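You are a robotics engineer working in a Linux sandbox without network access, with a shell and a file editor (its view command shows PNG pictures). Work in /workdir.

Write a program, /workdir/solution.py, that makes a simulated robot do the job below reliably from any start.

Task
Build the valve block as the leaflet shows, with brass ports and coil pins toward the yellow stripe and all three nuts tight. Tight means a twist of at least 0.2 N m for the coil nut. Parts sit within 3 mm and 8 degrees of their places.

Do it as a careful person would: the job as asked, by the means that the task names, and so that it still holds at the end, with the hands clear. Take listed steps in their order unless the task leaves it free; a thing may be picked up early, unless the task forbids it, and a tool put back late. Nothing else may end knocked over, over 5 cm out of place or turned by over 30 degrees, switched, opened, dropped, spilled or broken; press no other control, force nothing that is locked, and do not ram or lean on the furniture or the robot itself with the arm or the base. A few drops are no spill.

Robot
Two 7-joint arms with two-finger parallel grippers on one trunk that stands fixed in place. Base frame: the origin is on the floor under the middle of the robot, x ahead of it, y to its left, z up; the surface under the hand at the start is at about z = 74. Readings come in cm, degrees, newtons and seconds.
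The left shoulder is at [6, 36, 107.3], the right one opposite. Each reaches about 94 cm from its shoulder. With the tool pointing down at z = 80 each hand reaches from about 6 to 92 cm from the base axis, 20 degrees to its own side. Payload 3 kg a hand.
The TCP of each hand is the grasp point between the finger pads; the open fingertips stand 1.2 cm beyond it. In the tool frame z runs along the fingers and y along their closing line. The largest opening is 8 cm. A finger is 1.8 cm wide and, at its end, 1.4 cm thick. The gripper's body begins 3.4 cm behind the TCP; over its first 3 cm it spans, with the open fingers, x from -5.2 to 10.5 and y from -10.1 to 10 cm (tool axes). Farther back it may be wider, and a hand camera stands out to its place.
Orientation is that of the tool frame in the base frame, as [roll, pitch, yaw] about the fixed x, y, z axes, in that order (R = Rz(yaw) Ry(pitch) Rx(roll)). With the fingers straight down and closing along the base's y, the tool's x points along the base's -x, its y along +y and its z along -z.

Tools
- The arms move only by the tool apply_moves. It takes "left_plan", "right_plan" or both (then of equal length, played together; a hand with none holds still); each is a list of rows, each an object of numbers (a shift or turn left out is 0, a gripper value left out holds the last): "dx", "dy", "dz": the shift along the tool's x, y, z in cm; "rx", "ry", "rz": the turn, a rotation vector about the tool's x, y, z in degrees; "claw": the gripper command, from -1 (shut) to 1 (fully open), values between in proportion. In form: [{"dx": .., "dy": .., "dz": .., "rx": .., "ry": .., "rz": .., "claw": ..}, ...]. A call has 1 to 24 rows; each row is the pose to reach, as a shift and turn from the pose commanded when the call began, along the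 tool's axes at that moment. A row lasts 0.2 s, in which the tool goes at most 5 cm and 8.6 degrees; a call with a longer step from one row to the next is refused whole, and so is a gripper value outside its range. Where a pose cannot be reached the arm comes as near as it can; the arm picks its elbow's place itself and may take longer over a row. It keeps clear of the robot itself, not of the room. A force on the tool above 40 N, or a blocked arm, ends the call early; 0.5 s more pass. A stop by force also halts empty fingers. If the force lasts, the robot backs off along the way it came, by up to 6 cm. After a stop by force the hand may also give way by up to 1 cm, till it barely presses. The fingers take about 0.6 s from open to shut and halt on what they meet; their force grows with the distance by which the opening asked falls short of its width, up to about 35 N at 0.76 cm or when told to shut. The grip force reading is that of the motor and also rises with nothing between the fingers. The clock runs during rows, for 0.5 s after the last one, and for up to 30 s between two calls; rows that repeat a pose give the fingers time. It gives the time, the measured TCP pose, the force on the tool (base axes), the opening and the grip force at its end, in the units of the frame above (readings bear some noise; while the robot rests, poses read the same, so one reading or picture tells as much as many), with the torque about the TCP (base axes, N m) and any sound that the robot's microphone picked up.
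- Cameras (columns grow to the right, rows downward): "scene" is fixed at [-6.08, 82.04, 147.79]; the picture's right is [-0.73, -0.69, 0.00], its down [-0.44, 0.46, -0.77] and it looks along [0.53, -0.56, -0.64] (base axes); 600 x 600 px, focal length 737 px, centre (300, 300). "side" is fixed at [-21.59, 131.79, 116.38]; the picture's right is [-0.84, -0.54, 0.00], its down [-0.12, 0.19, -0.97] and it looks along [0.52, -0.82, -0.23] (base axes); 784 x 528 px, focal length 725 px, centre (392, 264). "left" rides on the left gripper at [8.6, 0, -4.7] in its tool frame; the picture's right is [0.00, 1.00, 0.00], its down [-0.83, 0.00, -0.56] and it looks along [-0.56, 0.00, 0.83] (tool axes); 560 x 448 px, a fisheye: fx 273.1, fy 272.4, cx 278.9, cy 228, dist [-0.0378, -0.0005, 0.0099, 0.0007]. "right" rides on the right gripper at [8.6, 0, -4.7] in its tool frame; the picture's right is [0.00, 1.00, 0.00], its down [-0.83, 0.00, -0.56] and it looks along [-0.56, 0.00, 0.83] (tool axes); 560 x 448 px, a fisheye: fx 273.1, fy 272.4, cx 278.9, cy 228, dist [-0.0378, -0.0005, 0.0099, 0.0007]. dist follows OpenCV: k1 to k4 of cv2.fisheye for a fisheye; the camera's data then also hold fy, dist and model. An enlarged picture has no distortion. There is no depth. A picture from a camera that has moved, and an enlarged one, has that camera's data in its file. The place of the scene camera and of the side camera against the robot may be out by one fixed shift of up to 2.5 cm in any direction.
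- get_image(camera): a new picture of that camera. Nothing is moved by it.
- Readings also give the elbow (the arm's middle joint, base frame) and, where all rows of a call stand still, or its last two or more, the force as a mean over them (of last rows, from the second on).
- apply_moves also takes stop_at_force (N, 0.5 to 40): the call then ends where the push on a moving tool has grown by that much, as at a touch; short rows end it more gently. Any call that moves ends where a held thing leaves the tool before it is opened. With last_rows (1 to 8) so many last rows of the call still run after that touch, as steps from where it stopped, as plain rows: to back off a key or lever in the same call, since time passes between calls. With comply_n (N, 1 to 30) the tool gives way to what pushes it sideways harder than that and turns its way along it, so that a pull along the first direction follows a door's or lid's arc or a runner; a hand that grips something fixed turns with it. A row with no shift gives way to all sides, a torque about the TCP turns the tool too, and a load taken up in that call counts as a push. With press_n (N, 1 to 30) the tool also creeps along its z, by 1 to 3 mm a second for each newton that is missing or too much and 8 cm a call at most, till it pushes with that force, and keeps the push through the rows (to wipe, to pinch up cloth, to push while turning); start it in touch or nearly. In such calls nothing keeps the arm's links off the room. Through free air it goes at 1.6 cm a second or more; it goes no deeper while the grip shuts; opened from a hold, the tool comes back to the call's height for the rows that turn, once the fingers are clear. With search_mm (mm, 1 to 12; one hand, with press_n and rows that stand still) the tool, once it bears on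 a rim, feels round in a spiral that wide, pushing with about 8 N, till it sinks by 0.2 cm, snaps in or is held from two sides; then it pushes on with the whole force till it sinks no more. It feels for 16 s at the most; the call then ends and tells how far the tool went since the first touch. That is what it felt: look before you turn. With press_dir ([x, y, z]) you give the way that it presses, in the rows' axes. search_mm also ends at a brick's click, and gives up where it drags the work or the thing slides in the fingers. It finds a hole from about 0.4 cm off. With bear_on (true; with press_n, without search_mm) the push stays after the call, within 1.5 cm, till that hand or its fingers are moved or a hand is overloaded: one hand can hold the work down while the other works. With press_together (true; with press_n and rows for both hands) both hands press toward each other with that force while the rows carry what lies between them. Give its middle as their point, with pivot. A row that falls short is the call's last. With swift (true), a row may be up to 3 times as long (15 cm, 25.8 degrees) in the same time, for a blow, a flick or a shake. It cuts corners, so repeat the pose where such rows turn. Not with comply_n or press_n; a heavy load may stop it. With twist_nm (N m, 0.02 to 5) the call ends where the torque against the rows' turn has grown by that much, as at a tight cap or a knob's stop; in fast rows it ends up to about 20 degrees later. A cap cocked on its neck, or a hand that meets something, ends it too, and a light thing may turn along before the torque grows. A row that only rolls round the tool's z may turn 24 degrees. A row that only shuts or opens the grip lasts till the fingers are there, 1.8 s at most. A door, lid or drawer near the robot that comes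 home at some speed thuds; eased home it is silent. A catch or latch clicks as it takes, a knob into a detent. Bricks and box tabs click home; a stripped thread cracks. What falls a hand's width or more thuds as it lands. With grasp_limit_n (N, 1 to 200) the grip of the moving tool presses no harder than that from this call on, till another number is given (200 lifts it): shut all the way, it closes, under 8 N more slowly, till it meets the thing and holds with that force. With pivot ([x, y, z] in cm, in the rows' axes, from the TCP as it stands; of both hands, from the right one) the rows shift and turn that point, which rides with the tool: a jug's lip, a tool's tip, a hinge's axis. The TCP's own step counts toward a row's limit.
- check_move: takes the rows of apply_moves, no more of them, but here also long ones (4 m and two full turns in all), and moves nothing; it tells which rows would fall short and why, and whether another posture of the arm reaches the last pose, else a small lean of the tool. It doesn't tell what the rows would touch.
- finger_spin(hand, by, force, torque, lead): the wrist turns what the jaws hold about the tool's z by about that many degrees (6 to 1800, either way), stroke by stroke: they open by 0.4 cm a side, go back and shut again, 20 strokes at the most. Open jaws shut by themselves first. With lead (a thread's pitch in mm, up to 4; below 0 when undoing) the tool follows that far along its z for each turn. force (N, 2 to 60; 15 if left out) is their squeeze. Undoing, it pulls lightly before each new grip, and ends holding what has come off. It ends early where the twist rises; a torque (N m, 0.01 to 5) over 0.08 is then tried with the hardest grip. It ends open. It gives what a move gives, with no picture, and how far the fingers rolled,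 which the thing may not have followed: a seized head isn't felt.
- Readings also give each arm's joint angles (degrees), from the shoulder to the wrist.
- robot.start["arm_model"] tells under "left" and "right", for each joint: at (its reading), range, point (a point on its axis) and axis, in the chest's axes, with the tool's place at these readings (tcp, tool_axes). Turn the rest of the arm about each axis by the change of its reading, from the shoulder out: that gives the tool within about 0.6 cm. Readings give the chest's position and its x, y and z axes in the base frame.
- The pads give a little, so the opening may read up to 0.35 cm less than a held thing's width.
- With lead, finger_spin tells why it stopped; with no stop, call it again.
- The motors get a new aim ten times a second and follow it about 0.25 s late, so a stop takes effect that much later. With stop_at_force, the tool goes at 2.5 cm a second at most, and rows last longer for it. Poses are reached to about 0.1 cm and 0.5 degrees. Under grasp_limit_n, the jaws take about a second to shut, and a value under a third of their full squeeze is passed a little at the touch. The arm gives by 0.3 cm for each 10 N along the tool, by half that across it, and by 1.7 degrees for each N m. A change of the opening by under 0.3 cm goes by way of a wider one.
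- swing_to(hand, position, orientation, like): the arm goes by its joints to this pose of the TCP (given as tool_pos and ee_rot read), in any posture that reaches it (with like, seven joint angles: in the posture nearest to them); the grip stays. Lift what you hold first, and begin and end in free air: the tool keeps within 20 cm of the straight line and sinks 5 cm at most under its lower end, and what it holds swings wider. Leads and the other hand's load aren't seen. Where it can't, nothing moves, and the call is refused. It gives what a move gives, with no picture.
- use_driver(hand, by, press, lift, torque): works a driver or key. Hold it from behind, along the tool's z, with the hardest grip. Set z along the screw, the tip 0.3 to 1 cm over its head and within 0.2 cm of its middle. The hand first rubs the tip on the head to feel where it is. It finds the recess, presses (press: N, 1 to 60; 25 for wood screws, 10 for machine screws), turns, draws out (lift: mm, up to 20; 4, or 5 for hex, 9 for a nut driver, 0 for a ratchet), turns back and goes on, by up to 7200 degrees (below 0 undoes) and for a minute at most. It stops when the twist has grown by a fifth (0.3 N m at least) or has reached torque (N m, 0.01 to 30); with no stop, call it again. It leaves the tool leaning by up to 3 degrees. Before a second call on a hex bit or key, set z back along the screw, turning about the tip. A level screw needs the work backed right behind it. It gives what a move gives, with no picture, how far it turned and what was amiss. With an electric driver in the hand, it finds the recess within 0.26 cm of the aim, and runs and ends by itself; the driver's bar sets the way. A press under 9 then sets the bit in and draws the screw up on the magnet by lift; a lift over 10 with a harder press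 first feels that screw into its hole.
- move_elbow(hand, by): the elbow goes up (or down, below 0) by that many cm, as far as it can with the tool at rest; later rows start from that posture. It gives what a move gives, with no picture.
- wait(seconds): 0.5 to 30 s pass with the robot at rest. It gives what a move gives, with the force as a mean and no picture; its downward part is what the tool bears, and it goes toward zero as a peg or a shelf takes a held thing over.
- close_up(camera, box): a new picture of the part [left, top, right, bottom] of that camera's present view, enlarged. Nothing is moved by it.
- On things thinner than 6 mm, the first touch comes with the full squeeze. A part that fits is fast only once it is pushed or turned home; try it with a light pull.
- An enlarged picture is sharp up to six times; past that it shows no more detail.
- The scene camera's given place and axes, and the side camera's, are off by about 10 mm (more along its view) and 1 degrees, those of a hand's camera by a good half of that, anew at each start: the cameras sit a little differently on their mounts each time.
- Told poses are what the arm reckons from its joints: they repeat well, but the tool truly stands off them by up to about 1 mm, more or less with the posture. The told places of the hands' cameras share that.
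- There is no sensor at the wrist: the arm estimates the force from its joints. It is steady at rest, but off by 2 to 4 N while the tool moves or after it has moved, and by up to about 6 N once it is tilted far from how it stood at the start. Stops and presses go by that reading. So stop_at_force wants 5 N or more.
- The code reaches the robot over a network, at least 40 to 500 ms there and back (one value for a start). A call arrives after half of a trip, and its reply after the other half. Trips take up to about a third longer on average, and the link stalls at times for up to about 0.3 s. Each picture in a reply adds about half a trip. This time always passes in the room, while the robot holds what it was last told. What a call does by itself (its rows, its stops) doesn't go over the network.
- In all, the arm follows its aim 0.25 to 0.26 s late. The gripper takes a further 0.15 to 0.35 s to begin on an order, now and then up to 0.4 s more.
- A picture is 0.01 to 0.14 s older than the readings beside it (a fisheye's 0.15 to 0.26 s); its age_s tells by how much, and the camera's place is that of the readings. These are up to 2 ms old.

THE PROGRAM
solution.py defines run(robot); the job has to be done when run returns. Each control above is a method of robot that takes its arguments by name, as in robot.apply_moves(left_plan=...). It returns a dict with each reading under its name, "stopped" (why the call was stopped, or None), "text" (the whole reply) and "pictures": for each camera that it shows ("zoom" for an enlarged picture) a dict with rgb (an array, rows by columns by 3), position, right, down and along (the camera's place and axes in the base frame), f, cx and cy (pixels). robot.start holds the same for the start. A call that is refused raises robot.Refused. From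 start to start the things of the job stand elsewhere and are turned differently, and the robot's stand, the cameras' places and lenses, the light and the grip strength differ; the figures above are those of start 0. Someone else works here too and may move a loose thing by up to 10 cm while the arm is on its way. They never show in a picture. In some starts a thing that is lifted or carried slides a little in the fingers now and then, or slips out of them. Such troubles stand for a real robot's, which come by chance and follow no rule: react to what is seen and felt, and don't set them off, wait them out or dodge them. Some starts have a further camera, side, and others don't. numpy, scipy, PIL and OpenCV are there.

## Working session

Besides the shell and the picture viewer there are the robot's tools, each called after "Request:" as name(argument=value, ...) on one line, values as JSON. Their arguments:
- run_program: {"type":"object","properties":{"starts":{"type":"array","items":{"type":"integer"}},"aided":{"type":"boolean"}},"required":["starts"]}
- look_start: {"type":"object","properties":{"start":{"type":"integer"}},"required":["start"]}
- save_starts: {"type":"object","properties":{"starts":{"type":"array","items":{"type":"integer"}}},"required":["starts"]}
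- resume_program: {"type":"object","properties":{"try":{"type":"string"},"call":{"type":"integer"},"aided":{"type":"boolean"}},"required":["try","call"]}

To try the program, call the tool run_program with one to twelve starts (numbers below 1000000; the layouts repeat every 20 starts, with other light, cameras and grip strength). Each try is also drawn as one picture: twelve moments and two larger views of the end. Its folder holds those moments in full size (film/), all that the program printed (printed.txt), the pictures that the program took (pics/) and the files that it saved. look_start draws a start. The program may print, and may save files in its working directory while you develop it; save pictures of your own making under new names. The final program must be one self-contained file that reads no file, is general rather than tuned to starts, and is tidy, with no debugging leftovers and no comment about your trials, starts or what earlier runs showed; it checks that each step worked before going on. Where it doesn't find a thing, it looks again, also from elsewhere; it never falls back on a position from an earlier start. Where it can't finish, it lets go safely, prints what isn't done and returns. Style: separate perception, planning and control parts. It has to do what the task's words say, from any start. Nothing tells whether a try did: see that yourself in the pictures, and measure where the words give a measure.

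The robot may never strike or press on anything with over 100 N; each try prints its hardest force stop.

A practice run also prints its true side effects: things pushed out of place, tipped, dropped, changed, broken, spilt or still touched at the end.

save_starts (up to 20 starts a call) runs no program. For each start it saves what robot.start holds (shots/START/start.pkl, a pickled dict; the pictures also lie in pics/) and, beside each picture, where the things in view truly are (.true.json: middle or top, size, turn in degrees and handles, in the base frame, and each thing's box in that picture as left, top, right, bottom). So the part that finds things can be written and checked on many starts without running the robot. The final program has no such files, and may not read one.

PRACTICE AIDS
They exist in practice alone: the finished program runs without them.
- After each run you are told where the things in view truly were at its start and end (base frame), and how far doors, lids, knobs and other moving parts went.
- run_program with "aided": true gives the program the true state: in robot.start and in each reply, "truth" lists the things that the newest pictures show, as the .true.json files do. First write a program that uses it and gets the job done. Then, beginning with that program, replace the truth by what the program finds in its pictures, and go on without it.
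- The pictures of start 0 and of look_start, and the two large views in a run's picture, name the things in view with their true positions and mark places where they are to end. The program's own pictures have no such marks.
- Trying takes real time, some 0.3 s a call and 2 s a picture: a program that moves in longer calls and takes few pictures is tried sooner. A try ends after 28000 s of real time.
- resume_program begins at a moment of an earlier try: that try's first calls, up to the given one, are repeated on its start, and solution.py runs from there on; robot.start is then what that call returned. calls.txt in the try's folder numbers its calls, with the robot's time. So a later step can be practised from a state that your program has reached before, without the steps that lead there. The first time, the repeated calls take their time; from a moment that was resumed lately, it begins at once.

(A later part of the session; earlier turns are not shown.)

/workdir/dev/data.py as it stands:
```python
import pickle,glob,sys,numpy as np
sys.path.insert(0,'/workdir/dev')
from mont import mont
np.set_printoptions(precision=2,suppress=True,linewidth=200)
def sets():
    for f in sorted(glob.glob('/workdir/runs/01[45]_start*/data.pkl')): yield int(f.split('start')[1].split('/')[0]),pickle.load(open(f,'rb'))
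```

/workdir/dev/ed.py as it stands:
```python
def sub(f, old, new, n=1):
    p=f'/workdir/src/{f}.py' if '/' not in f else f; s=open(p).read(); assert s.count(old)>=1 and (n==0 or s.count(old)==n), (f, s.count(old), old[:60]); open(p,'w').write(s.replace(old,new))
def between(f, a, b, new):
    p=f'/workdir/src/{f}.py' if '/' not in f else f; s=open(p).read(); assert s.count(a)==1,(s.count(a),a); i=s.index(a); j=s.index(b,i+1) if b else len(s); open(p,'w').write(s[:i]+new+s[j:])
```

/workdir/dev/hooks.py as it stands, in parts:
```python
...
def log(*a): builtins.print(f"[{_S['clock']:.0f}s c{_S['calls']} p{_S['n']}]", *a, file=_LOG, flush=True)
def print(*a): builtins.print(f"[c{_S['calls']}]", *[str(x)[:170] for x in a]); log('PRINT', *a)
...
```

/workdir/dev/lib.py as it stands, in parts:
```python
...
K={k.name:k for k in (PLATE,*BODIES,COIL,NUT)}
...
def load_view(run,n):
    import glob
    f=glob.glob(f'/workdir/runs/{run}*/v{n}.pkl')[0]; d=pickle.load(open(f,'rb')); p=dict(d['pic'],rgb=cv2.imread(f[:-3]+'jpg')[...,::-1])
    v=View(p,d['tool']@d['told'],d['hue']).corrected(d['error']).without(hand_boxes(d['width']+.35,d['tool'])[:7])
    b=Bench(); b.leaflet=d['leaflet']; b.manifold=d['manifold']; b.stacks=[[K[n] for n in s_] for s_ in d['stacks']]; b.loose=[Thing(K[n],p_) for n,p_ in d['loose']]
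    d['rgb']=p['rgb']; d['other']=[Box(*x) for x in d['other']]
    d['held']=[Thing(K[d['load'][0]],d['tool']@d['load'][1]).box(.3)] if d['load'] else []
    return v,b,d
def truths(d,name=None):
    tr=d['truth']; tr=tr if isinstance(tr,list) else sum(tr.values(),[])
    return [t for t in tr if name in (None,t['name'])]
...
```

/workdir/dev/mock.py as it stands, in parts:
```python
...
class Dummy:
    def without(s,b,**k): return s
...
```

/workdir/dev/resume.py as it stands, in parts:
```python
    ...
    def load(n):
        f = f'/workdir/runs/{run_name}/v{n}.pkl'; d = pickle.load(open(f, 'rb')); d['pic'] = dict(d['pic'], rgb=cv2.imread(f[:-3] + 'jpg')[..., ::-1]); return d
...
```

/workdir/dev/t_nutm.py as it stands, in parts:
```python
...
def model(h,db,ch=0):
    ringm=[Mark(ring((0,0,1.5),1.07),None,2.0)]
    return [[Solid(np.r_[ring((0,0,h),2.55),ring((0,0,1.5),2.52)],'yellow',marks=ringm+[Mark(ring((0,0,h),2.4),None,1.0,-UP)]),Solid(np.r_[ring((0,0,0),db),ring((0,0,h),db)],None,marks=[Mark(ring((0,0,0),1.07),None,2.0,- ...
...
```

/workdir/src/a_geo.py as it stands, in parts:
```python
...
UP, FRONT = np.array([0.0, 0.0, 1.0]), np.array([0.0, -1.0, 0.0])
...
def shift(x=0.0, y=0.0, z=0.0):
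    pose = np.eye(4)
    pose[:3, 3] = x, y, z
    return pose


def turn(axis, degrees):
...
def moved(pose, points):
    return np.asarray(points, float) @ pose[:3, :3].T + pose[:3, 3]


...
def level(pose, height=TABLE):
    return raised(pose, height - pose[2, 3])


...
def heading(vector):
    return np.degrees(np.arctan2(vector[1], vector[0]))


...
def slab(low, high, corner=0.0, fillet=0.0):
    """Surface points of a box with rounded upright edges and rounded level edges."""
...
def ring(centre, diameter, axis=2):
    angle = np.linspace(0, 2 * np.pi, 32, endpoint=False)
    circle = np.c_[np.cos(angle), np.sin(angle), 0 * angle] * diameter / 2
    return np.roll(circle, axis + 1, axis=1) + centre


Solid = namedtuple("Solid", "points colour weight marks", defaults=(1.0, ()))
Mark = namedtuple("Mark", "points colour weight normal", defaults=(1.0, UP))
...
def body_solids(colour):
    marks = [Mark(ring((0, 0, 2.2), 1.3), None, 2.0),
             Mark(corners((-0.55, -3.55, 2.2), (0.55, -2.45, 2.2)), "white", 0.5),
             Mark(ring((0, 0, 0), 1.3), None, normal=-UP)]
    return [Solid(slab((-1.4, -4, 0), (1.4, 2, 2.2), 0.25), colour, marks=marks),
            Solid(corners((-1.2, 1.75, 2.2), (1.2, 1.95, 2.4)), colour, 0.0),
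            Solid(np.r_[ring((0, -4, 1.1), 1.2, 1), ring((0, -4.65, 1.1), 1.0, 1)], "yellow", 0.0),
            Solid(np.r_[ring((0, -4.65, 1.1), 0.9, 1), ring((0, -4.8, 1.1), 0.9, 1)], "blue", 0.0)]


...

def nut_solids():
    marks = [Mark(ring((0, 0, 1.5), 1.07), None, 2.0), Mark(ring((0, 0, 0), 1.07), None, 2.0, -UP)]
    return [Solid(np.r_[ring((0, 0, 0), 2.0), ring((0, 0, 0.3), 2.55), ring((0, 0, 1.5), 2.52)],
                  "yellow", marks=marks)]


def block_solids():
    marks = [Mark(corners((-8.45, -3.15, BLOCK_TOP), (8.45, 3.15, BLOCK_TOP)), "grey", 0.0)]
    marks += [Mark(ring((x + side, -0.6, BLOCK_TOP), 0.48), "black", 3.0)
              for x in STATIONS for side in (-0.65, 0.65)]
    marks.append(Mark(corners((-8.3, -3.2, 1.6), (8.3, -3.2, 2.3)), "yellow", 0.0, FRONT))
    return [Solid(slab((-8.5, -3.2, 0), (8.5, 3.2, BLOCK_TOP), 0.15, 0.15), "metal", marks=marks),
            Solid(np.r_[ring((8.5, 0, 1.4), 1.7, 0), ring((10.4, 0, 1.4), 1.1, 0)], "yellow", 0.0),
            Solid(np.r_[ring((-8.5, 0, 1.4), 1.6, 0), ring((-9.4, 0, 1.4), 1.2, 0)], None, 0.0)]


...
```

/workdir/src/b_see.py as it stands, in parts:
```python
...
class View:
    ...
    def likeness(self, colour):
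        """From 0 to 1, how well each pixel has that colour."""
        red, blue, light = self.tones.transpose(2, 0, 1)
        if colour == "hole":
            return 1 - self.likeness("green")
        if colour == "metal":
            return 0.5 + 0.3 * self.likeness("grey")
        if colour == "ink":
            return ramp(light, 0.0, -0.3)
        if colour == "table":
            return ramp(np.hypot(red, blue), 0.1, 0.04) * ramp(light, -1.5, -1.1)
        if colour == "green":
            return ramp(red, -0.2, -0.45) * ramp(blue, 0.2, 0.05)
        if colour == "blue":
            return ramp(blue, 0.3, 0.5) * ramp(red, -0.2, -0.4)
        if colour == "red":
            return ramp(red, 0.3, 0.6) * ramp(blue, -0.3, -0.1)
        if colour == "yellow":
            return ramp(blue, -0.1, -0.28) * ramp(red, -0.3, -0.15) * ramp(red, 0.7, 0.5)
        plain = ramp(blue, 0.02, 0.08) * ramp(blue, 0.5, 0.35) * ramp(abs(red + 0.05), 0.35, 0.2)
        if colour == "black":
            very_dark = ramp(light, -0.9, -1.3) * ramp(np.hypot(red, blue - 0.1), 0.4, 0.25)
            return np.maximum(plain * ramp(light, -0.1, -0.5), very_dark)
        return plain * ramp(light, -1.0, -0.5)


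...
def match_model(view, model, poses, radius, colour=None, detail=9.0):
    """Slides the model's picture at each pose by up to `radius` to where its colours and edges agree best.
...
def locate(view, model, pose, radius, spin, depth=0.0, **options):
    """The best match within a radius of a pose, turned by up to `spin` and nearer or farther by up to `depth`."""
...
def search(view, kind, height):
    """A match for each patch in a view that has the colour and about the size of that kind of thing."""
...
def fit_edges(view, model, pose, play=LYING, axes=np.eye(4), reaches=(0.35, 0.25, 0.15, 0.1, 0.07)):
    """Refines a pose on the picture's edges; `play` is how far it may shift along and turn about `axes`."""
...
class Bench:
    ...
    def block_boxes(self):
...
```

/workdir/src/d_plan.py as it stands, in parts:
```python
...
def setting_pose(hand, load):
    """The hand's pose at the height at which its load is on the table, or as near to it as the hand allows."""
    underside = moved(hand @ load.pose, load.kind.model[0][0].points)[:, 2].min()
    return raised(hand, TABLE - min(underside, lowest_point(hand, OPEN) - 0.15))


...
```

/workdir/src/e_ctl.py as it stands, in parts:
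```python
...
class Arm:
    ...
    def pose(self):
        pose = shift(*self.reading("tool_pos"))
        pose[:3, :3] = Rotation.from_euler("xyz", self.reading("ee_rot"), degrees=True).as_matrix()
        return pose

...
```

View /tmp/m.png

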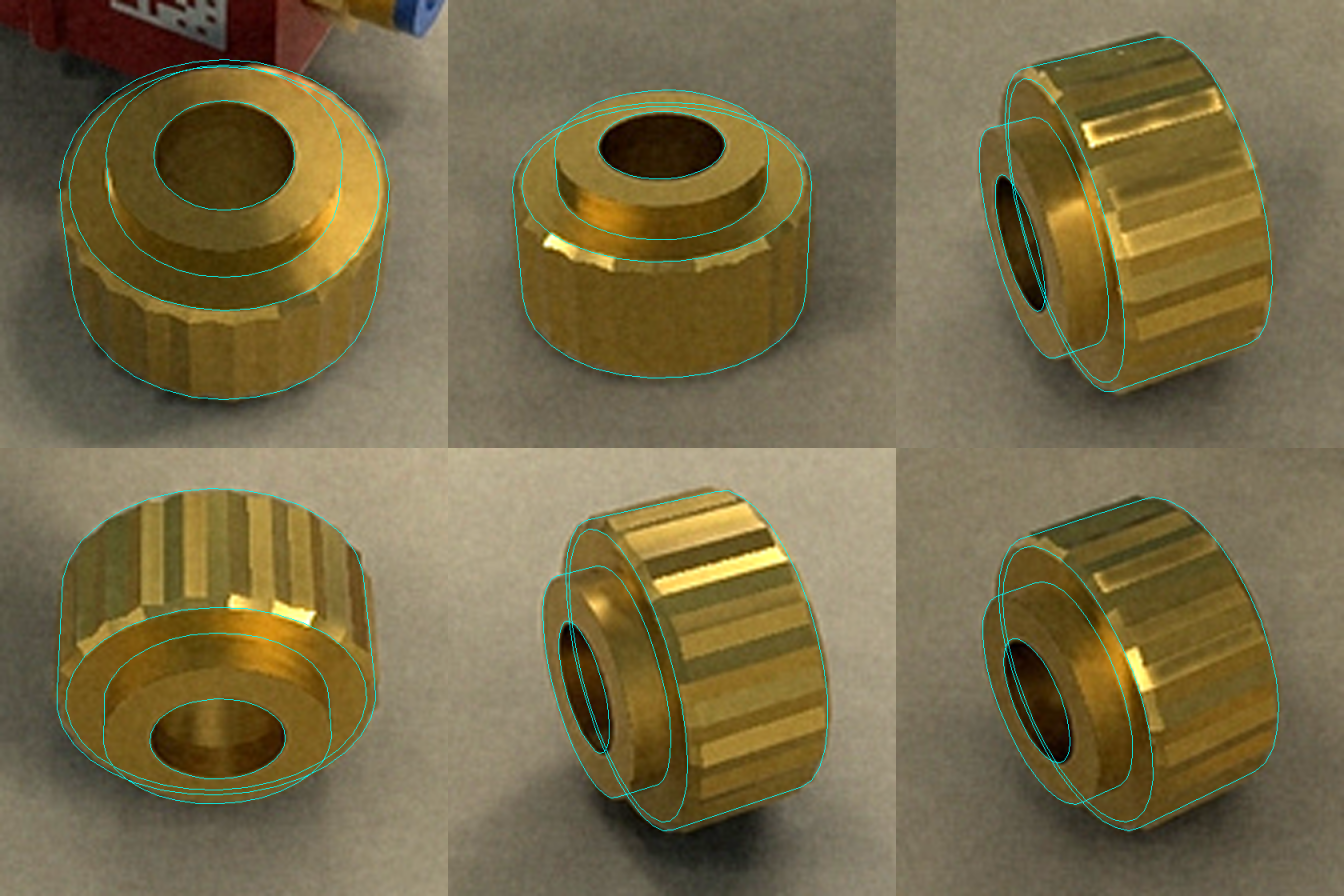

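```bash
cd /workdir/dev; python3 - <<'E'
from ed import *
between('a_geo','def nut_solids','def block_solids','''def nut_solids():
    marks = [Mark(ring((0, 0, 1.5), 1.07), None, 2.0), Mark(ring((0, 0, 0.35), 2.4), "yellow", normal=-UP)]
    return [Solid(np.r_[ring((0, 0, 0.35), 2.55), ring((0, 0, 1.5), 2.52)], "yellow", marks=marks),
            Solid(np.r_[ring((0, 0, 0), 1.8), ring((0, 0, 0.35), 1.8)], "brass",
                  marks=[Mark(ring((0, 0, 0), 1.07), None, 2.0, -UP)])]


''')
sub('b_see','if colour == "yellow":','if colour in ("yellow", "brass"):')
sub('a_geo','''             Mark(ring((0, 0, 0), 1.3), None, normal=-UP)]
    return [Solid(slab((-1.4, -4, 0)''','''             Mark(ring((0, 0, 0), 1.3), None, 2.0, -UP), Mark(ring((0, -2.9, 0), 0.7), None, 2.0, -UP)]
    return [Solid(slab((-1.4, -4, 0)''')
sub('d_plan','underside = moved(hand @ load.pose, load.kind.model[0][0].points)[:, 2].min()','underside = min(moved(hand @ load.pose, solid.points)[:, 2].min() for solid in load.kind.model[0])')
E
cat > t_face.py <<'E'
import os; os.environ['OPENBLAS_NUM_THREADS']='1'
from lib import *
import re
cv2.setNumThreads(1)
N={'plate':'seal plate','body':'valve body','coil':'solenoid coil','nut':'coil nut'}
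items=[]
for f in sorted(glob.glob('/workdir/runs/02[04]*/log.txt')):
    run=f.split('/')[-2]; L=open(f).read().split('\n')
    for l in L:
        m=re.search(r' p(\d+)\] transfer +(.*?) \d -> \(.*?@\[(.*?)\]',l)
        if m and m[2]!='seal plate': items.append((run,int(m[1])+1,m[2],np.array(m[3].split(),float)))
items=[x for i,x in enumerate(items) if x[0].startswith('024') or i%2==0][int(sys.argv[1])::2]; out=[]
for run,n,name,vec in items:
    v,b,d=load_view(run,n); kind=K[name]; T=truths(d,N[kind.layer])
    if not T or d['rgb'].shape[0]!=d['rgb'].shape[1]: continue
    t=min(T,key=lambda t:norm(t['centre']-vec[:3])); c=np.array(t['centre'])
    if norm((c-vec[:3])[:2])>4: continue
    v=v.without(b.block_boxes(),before=c+UP); rows=[]; t0=time.time()
    for i,face in enumerate(kind.faces):
        for yaw in ((0,) if face.is_round else (0,90,180,270)):
            m=locate(v,face.model,level(shift(*c)@turn('z',yaw)@shift(*-face.middle)),3.0,0 if face.is_round else 42,colour=kind.colour)
            if m.quality>.35:
                f=fit_edges(v,face.model,m.pose); m2=match_model(v,face.model,[f.pose],0,kind.colour,detail=20); rows.append((i,m.score,m.quality,f.agreement,m2.score,m2.quality,heading(f.pose[:3,0]),*f.pose[:2,3]))
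    out.append((run,n,name,t,np.array(rows),time.time()-t0))
pickle.dump(out,open(f'/tmp/face{sys.argv[1]}.pkl','wb'))
E
time (python3 t_face.py 0 & python3 t_face.py 1; wait)
cat > t_face2.py <<'E'
import pickle,numpy as np,sys
D=sorted(pickle.load(open('/tmp/face0.pkl','rb'))+pickle.load(open('/tmp/face1.pkl','rb')),key=lambda d:d[:2]); w=lambda a:(a+180)%360-180
def right(d,r):
    run,n,name,t,_,_=d; f,yaw=r[0],r[6]
    if t['tilt']<5: return f==0 and (name=='nut' or abs(w(yaw-t['yaw']))<8)
    if t['tilt']>170: return f==1 and (name=='nut' or abs(w(yaw-t['yaw']-180))<8)
    if name=='coil': return f==4 and abs(w(yaw+60))<8
    if name=='nut': return f==2 and abs(w(yaw-(-122 if n<128 or n>180 else 81)))<8
    return (f,)==((2,) if n<45 else (3,)) and abs(w(yaw-(39 if n<20 else 28 if n<45 else -128)))<8
print(len(D),np.mean([d[5] for d in D]))
for nm,fn in dict(score=lambda r:r[1]/10,q=lambda r:r[2],a=lambda r:r[3],s2=lambda r:r[4]/10,q2=lambda r:r[5],aq=lambda r:r[2]+r[3],aq2=lambda r:r[5]+r[3],a2q2=lambda r:2*r[5]+r[3],a4q2=lambda r:4*r[5]+r[3],als=lambda r:r[3]+np.log(max(r[4],.1)),a2ls=lambda r:r[3]+2*np.log(max(r[4],.1)),a4ls=lambda r:r[3]+4*np.log(max(r[4],.1))).items():
    res={}
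    for d in D:
        good=[fn(r) for r in d[4] if right(d,r)]; bad=[fn(r) for r in d[4] if not right(d,r)]
        if good and bad: res.setdefault(d[2][-4:],[]).append((round(max(good)-max(bad),2),d[0][-2:]+d[0][2],d[1],d[3]['tilt']))
        elif nm=='q': print('  no good/bad',d[:3],len(good),len(bad))
    print(nm,*[f"{k} {sum(x[0]<=0 for x in v)}/{len(v)} {[(float(x[0]),)+x[1:] for x in sorted(v)[:2]]} med {np.median([x[0] for x in v]):.2f};" for k,v in res.items()])
E
python3 t_face2.py
```

```text
112 2.6132094115018845
score body 1/31 [(-0.01, '484', 52, 0), (0.06, '330', 42, 0)] med 0.15; coil 0/26 [(0.02, '484', 77, 180), (0.05, '484', 80, 90)] med 0.33; nut 27/53 [(-0.09, '580', 68, 0), (-0.08, '330', 71, 0)] med 0.00;
  no good/bad ('024_start48', 108, 'nut') 0 0
  no good/bad ('024_start48', 117, 'nut') 0 0
q body 3/31 [(-0.03, '484', 52, 0), (-0.0, '330', 42, 0)] med 0.02; coil 5/26 [(-0.03, '484', 81, 90), (-0.02, '330', 55, 0)] med 0.07; nut 12/53 [(-0.04, '484', 126, 90), (-0.03, '484', 127, 90)] med 0.05;
a body 7/31 [(-0.04, '484', 37, 180), (-0.01, '420', 50, 0)] med 0.03; coil 18/26 [(-0.05, '330', 55, 0), (-0.04, '484', 77, 180)] med 0.00; nut 0/53 [(0.01, '484', 126, 90), (0.04, '484', 127, 90)] med 0.44;
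s2 body 0/31 [(0.04, '484', 49, 90), (0.04, '484', 50, 90)] med 0.13; coil 0/26 [(0.08, '484', 79, 90), (0.09, '484', 78, 180)] med 0.23; nut 12/53 [(-0.03, '484', 172, 0), (-0.02, '330', 71, 0)] med 0.03;
q2 body 2/31 [(0.0, '484', 51, 90), (0.0, '500', 42, 0)] med 0.03; coil 4/26 [(-0.03, '484', 81, 90), (-0.01, '330', 55, 0)] med 0.11; nut 3/53 [(-0.05, '484', 127, 90), (-0.04, '484', 126, 90)] med 0.09;
aq body 1/31 [(0.0, '420', 50, 0), (0.02, '330', 42, 0)] med 0.05; coil 2/26 [(-0.03, '484', 81, 90), (-0.01, '480', 57, 0)] med 0.10; nut 1/53 [(-0.02, '484', 126, 90), (0.01, '484', 127, 90)] med 0.52;
aq2 body 0/31 [(0.01, '420', 50, 0), (0.02, '484', 49, 90)] med 0.06; coil 3/26 [(-0.03, '484', 81, 90), (-0.0, '480', 57, 0)] med 0.14; nut 2/53 [(-0.03, '484', 126, 90), (-0.01, '484', 127, 90)] med 0.55;
a2q2 body 0/31 [(0.03, '420', 50, 0), (0.04, '484', 49, 90)] med 0.09; coil 2/26 [(-0.06, '484', 81, 90), (-0.01, '480', 57, 0)] med 0.28; nut 2/53 [(-0.07, '484', 126, 90), (-0.07, '484', 127, 90)] med 0.61;
a4q2 body 0/31 [(0.05, '500', 42, 0), (0.07, '420', 50, 0)] med 0.17; coil 2/26 [(-0.12, '484', 81, 90), (-0.01, '480', 57, 0)] med 0.54; nut 2/53 [(-0.17, '484', 127, 90), (-0.16, '484', 126, 90)] med 0.79;
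als body 0/31 [(0.02, '484', 37, 180), (0.02, '484', 49, 90)] med 0.10; coil 0/26 [(0.11, '484', 81, 90), (0.13, '484', 78, 180)] med 0.28; nut 0/53 [(0.06, '484', 126, 90), (0.08, '484', 127, 90)] med 0.48;
a2ls body 0/31 [(0.05, '484', 49, 90), (0.05, '484', 50, 90)] med 0.18; coil 0/26 [(0.23, '484', 81, 90), (0.24, '484', 78, 180)] med 0.49; nut 0/53 [(0.11, '484', 126, 90), (0.12, '484', 127, 90)] med 0.56;
a4ls body 0/31 [(0.09, '484', 50, 90), (0.1, '484', 49, 90)] med 0.29; coil 0/26 [(0.46, '484', 78, 180), (0.46, '484', 81, 90)] med 0.79; nut 0/53 [(0.2, '484', 126, 90), (0.2, '484', 127, 90)] med 0.66;
real	2m57.594s
user	4m56.881s
sys	0m1.255s
```

```bash
cd /workdir; ls; ls dev src; wc -l src/*; cat dev/build.sh; cat src/a_geo.py
```

```text
__pycache__
dev
pics
runs
shots
solution.py
src
start0
view
dev:
C.pkl
base.py
build.sh
cal0.npy
cal0.py
col.py
collect.py
ctx.sh
data.py
ed.py
hooks.py
kin.py
layouts.py
lib.py
meas.py
meas2.py
meas3.py
mock.py
mock.sh
mont.py
orth.py
probe.py
resume.py
slides.py
summ.py
t_arms.py
t_arms2.py
t_arms3.py
t_cal.py
t_face.py
t_face2.py
t_held.py
t_k.py
t_lim.py
t_nutm.py
t_part.py
t_plan.py
t_post.py
t_route.py
t_sur.py
t_tight.py
t_v.py
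t_w.py
t_why.py
t_x.py
tw.py
x1.py
x2.py
x3.py
x4.py
x5.py
x6.py

src:
a_geo.py
b_see.py
c_kin.py
d_plan.py
e_ctl.py
f_job.py
  270 src/a_geo.py
  676 src/b_see.py
  208 src/c_kin.py
  278 src/d_plan.py
  126 src/e_ctl.py
  398 src/f_job.py
 1956 total
cd /workdir; cat src/a_geo.py src/b_see.py src/c_kin.py src/d_plan.py src/e_ctl.py src/f_job.py > solution.py
[ "$1" = final ] || cat dev/hooks.py $@ >> solution.py
python3 -m py_compile solution.py; wc -l solution.py
"""Builds the valve block of the leaflet: seal plates, bodies, coils, then tight nuts.

Lengths are in cm, angles in degrees, poses are 4 x 4 matrices in the base frame.
A part's own frame lies on its underside, on the axis of its bore; its ports or pins
point along -y, as the manifold's yellow stripe does.
"""
import contextlib
import copy
import functools
import itertools
from collections import namedtuple

import cv2
import numpy as np
from numpy.linalg import inv, norm
from scipy.optimize import least_squares
from scipy.spatial.transform import Rotation

# ======================================================================================
# Geometry and the shapes of the things
# ======================================================================================

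TABLE = 74.0
BLOCK_TOP = 2.8
POST_SHOULDER, POST_TOP = 8.0, 9.0
REST_FLOOR, REST_HEIGHT = 0.4, 1.4
STATIONS = (-5.5, 0.0, 5.5)
POST_Y = 1.0
LAYERS = ("plate", "body", "coil", "nut")
SEAT = {"plate": 2.8, "body": 3.2, "coil": 5.4, "nut": 8.2}
THREAD_PITCH = 0.15
LEAFLET_LEAN = 28.0
LEAFLET_BODIES = ((-6.6, 0, 7.4), (-2.9, 0, 6.7), (0.8, 0, 5.8))
UP, FRONT = np.array([0.0, 0.0, 1.0]), np.array([0.0, -1.0, 0.0])


class Failure(Exception):
    """A step did not work."""


def shift(x=0.0, y=0.0, z=0.0):
    pose = np.eye(4)
    pose[:3, 3] = x, y, z
    return pose


def turn(axis, degrees):
    i, j = {"x": (1, 2), "y": (2, 0), "z": (0, 1)}[axis]
    pose = np.eye(4)
    pose[i, i] = pose[j, j] = np.cos(np.radians(degrees))
    pose[j, i] = np.sin(np.radians(degrees))
    pose[i, j] = -pose[j, i]
    return pose


def to_pose(vector):
    """The pose of a shift and a rotation vector."""
    pose = shift(*vector[:3])
    pose[:3, :3] = cv2.Rodrigues(np.radians(np.asarray(vector[3:], float)))[0]
    return pose


def to_vector(pose):
    return np.r_[pose[:3, 3], Rotation.from_matrix(pose[:3, :3]).as_rotvec(degrees=True)]


def moved(pose, points):
    return np.asarray(points, float) @ pose[:3, :3].T + pose[:3, 3]


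def raised(pose, height):
    return shift(z=height) @ pose


def level(pose, height=TABLE):
    return raised(pose, height - pose[2, 3])


def rolled(pose, degrees):
    """The pose turned clockwise, as seen from above, about the upright through it."""
    return shift(*pose[:3, 3]) @ turn("z", -degrees) @ shift(*-pose[:3, 3]) @ pose


def upright(pose):
    return shift(*pose[:2, 3], TABLE) @ turn("z", heading(pose[:3, 0]))


def wrapped(degrees):
    return (degrees + 180.0) % 360.0 - 180.0


def heading(vector):
    return np.degrees(np.arctan2(vector[1], vector[0]))


def gap(a, b):
    """Distance and angle between two poses."""
    vector = to_vector(inv(a) @ b)
    return norm(vector[:3]), norm(vector[3:])


def near(a, b, distance, angle):
    return bool(np.all(np.array(gap(a, b)) <= (distance, angle)))


def hand_pose(position, yaw, pitch=0.0):
    """Fingers down; at yaw 0 the camera is on the robot's side, and pitch lifts it."""
    return shift(*position) @ turn("z", yaw) @ turn("y", 180.0 + pitch)


def station_pose(station, height):
    return shift(STATIONS[station], POST_Y, height)


def corners(low, high):
    return np.array(list(itertools.product(*zip(low, high))), float)


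def slab(low, high, corner=0.0, fillet=0.0):
    """Surface points of a box with rounded upright edges and rounded level edges."""
    low, high = np.array(low, float), np.array(high, float)
    if not corner:
        return corners(low, high)
    middle, inner = (low + high) / 2, (high - low) / 2 - (corner, corner, fillet)
    around, up = np.meshgrid(np.linspace(0, np.pi / 2, 5), np.linspace(0, np.pi / 2, 4 if fillet else 1))
    radius = corner - fillet + fillet * np.cos(up)
    octant = np.stack([radius * np.cos(around), radius * np.sin(around), fillet * np.sin(up)], -1)
    return np.concatenate([middle + sign * (inner + octant.reshape(-1, 3))
                           for sign in corners((-1, -1, -1), (1, 1, 1))])


def ring(centre, diameter, axis=2):
    angle = np.linspace(0, 2 * np.pi, 32, endpoint=False)
    circle = np.c_[np.cos(angle), np.sin(angle), 0 * angle] * diameter / 2
    return np.roll(circle, axis + 1, axis=1) + centre


Solid = namedtuple("Solid", "points colour weight marks", defaults=(1.0, ()))
Mark = namedtuple("Mark", "points colour weight normal", defaults=(1.0, UP))


def plate_solids():
    holes = [((0, 0), 1.3), ((0, -2.9), 0.7), ((-0.65, -1.6), 0.42), ((0.65, -1.6), 0.42)]
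    return [Solid(slab((-1.4, -4, 0), (1.4, 2, 0.4), 0.35), "green",
                  marks=[Mark(ring((*at, 0.4), size), "hole") for at, size in holes])]


def body_solids(colour):
    marks = [Mark(ring((0, 0, 2.2), 1.3), None, 2.0),
             Mark(corners((-0.55, -3.55, 2.2), (0.55, -2.45, 2.2)), "white", 0.5),
             Mark(ring((0, 0, 0), 1.3), None, 2.0, -UP), Mark(ring((0, -2.9, 0), 0.7), None, 2.0, -UP)]
    return [Solid(slab((-1.4, -4, 0), (1.4, 2, 2.2), 0.25), colour, marks=marks),
            Solid(corners((-1.2, 1.75, 2.2), (1.2, 1.95, 2.4)), colour, 0.0),
            Solid(np.r_[ring((0, -4, 1.1), 1.2, 1), ring((0, -4.65, 1.1), 1.0, 1)], "yellow", 0.0),
            Solid(np.r_[ring((0, -4.65, 1.1), 0.9, 1), ring((0, -4.8, 1.1), 0.9, 1)], "blue", 0.0)]


def coil_solids():
    marks = [Mark(ring((0, 0, 2.8), 2.1), "grey", 2.0), Mark(ring((0, 0, 2.8), 1.3), "black"),
             Mark(ring((0, 0, 0), 1.3), "black", normal=-UP)]
    return [Solid(slab((-1.4, -1.6, 0), (1.4, 1.6, 2.8), 0.35), "black", marks=marks),
            Solid(corners((-1.1, -1.9, 0.3), (1.1, -1.6, 2.5)), "white", 0.0),
            Solid(corners((-0.7, -2.8, 0.6), (0.7, -1.9, 1.9)), None, 0.0)]


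def nut_solids():
    marks = [Mark(ring((0, 0, 1.5), 1.07), None, 2.0), Mark(ring((0, 0, 0.35), 2.4), "yellow", normal=-UP)]
    return [Solid(np.r_[ring((0, 0, 0.35), 2.55), ring((0, 0, 1.5), 2.52)], "yellow", marks=marks),
            Solid(np.r_[ring((0, 0, 0), 1.8), ring((0, 0, 0.35), 1.8)], "brass",
                  marks=[Mark(ring((0, 0, 0), 1.07), None, 2.0, -UP)])]


def block_solids():
    marks = [Mark(corners((-8.45, -3.15, BLOCK_TOP), (8.45, 3.15, BLOCK_TOP)), "grey", 0.0)]
    marks += [Mark(ring((x + side, -0.6, BLOCK_TOP), 0.48), "black", 3.0)
              for x in STATIONS for side in (-0.65, 0.65)]
    marks.append(Mark(corners((-8.3, -3.2, 1.6), (8.3, -3.2, 2.3)), "yellow", 0.0, FRONT))
    return [Solid(slab((-8.5, -3.2, 0), (8.5, 3.2, BLOCK_TOP), 0.15, 0.15), "metal", marks=marks),
            Solid(np.r_[ring((8.5, 0, 1.4), 1.7, 0), ring((10.4, 0, 1.4), 1.1, 0)], "yellow", 0.0),
            Solid(np.r_[ring((-8.5, 0, 1.4), 1.6, 0), ring((-9.4, 0, 1.4), 1.2, 0)], None, 0.0)]


def post_solids(station, covered):
    """What shows of a station's post and dowel when they are covered up to that height."""
    x, solids = STATIONS[station], []
    if covered < 3.9:
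        solids.append(Solid(np.r_[ring((x, -1.9, covered), 0.6), ring((x, -1.9, 3.9), 0.6)], None, 0.0))
    if covered < POST_TOP:
        top = ring((x, POST_Y, POST_TOP), 0.8)
        rings = [ring((x, POST_Y, z), size) for z, size in ((covered, 1.2), (POST_SHOULDER, 1.2))
                 if covered < POST_SHOULDER]
        rings += [ring((x, POST_Y, covered), 1.0), ring((x, POST_Y, POST_TOP - 0.1), 1.0), top]
        solids.append(Solid(np.concatenate(rings), None, 0.5, [Mark(top, None)]))
    return solids


def solids_at(pose, solids):
    return [solid._replace(points=moved(pose, solid.points),
                           marks=[mark._replace(points=moved(pose, mark.points),
                                                normal=pose[:3, :3] @ mark.normal) for mark in solid.marks])
            for solid in solids]


class Kind:
    """A sort of thing, lying on one of its faces: its main colour, its shape and the box that holds it."""

    def __init__(self, name, layer, colour, model, low, high, tumbles=()):
        self.name, self.layer, self.colour, self.model = name, layer, colour, model
        self.low, self.high = np.array(low, float), np.array(high, float)
        self.middle = middle_of(model)
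        self.upright, self.tumble = self, np.eye(4)
        self.faces = [self] + [self.tumbled(turn(*tumble)) for tumble in tumbles]

    def tumbled(self, rotation):
        """The same sort of thing on another face, with its frame under its middle."""
        pose = rotation @ shift(*-self.middle)
        pose = raised(pose, -moved(pose, self.model[0][0].points)[:, 2].min())
        bounds = moved(pose, corners(self.low, self.high))
        kind = Kind(self.name, self.layer, self.colour, [solids_at(pose, self.model[0])], bounds.min(0), bounds.max(0))
        kind.upright, kind.tumble = self, pose
        return kind

    @property
    def is_round(self):
        return self.layer == "nut" and abs(self.tumble[2, 2]) > 0.5


def middle_of(model):
    return model[0][0].points.mean(0)


def block_model(stacks):
    """The manifold with the kinds of part that are stacked on its stations."""
    model = [block_solids()]
    for station, stack in enumerate(stacks):
        model += [solids_at(station_pose(station, SEAT[kind.layer]), kind.model[0]) for kind in stack]
        if len(stack) < len(LAYERS):
            model.append(post_solids(station, SEAT[LAYERS[len(stack)]]))
    return model


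PLATE = Kind("seal plate", "plate", "green", [plate_solids()], (-1.4, -4, 0), (1.4, 2, 0.4))
TUMBLES = [("y", 180), ("y", 90), ("y", -90), ("x", -90)]
BODIES = [Kind(f"{colour} body", "body", colour, [body_solids(colour)], (-1.4, -4.8, 0), (1.4, 2, 2.4), TUMBLES[:3])
          for colour in ("blue", "red", "yellow")]
COIL = Kind("coil", "coil", "black", [coil_solids()], (-1.4, -2.8, 0), (1.4, 1.6, 2.8), TUMBLES)
NUT = Kind("nut", "nut", "yellow", [nut_solids()], (-1.3, -1.3, 0), (1.3, 1.3, 1.5), TUMBLES[:2])
MANIFOLD = Kind("manifold", None, "grey", block_model([[], [], []]), (-9.4, -3.2, 0), (10.4, 3.2, POST_TOP))

Box = namedtuple("Box", "pose half radius", defaults=(0.0,))


def box(low, high, pose=np.eye(4)):
    low, high = np.array(low, float), np.array(high, float)
    return Box(pose @ shift(*(low + high) / 2), abs(high - low) / 2)


def hand_boxes(opening, pose=np.eye(4)):
    """The hand in its tool frame: fingers, body, side box, wrist, camera and its stalk."""
    pad = opening / 2
    camera = pose @ shift(8.6, 0, -4.7) @ turn("y", -34)
    fingers = [box((-0.9, side * inner, top), (0.9, side * outer, tip), pose) for side in (-1, 1)
               for inner, outer, top, tip in ((pad, pad + 1.45, -0.9, 1.2), (pad + 0.8, pad + 2.2, -1.9, -0.9),
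                                              (pad + 0.8, pad + 3.0, -3.4, -1.9))]
    return fingers + [box((-2.1, -10.1, -6.5), (2.1, 10.1, -3.43), pose),
                      box((-3.1, -10.4, -17.5), (3.1, 10.4, -6.5), pose),
                      box((-5.2, -1.9, -10), (-2.1, 1.9, -4.53), pose),
                      box((-4.6, -4.6, -29), (4.6, 4.6, -10.5), pose),
                      box((-1.45, -1.45, -1.45), (1.45, 1.45, 1.45), camera),
                      box((-7.5, -0.7, -0.6), (-1.45, 0.7, 0.6), camera)]
```

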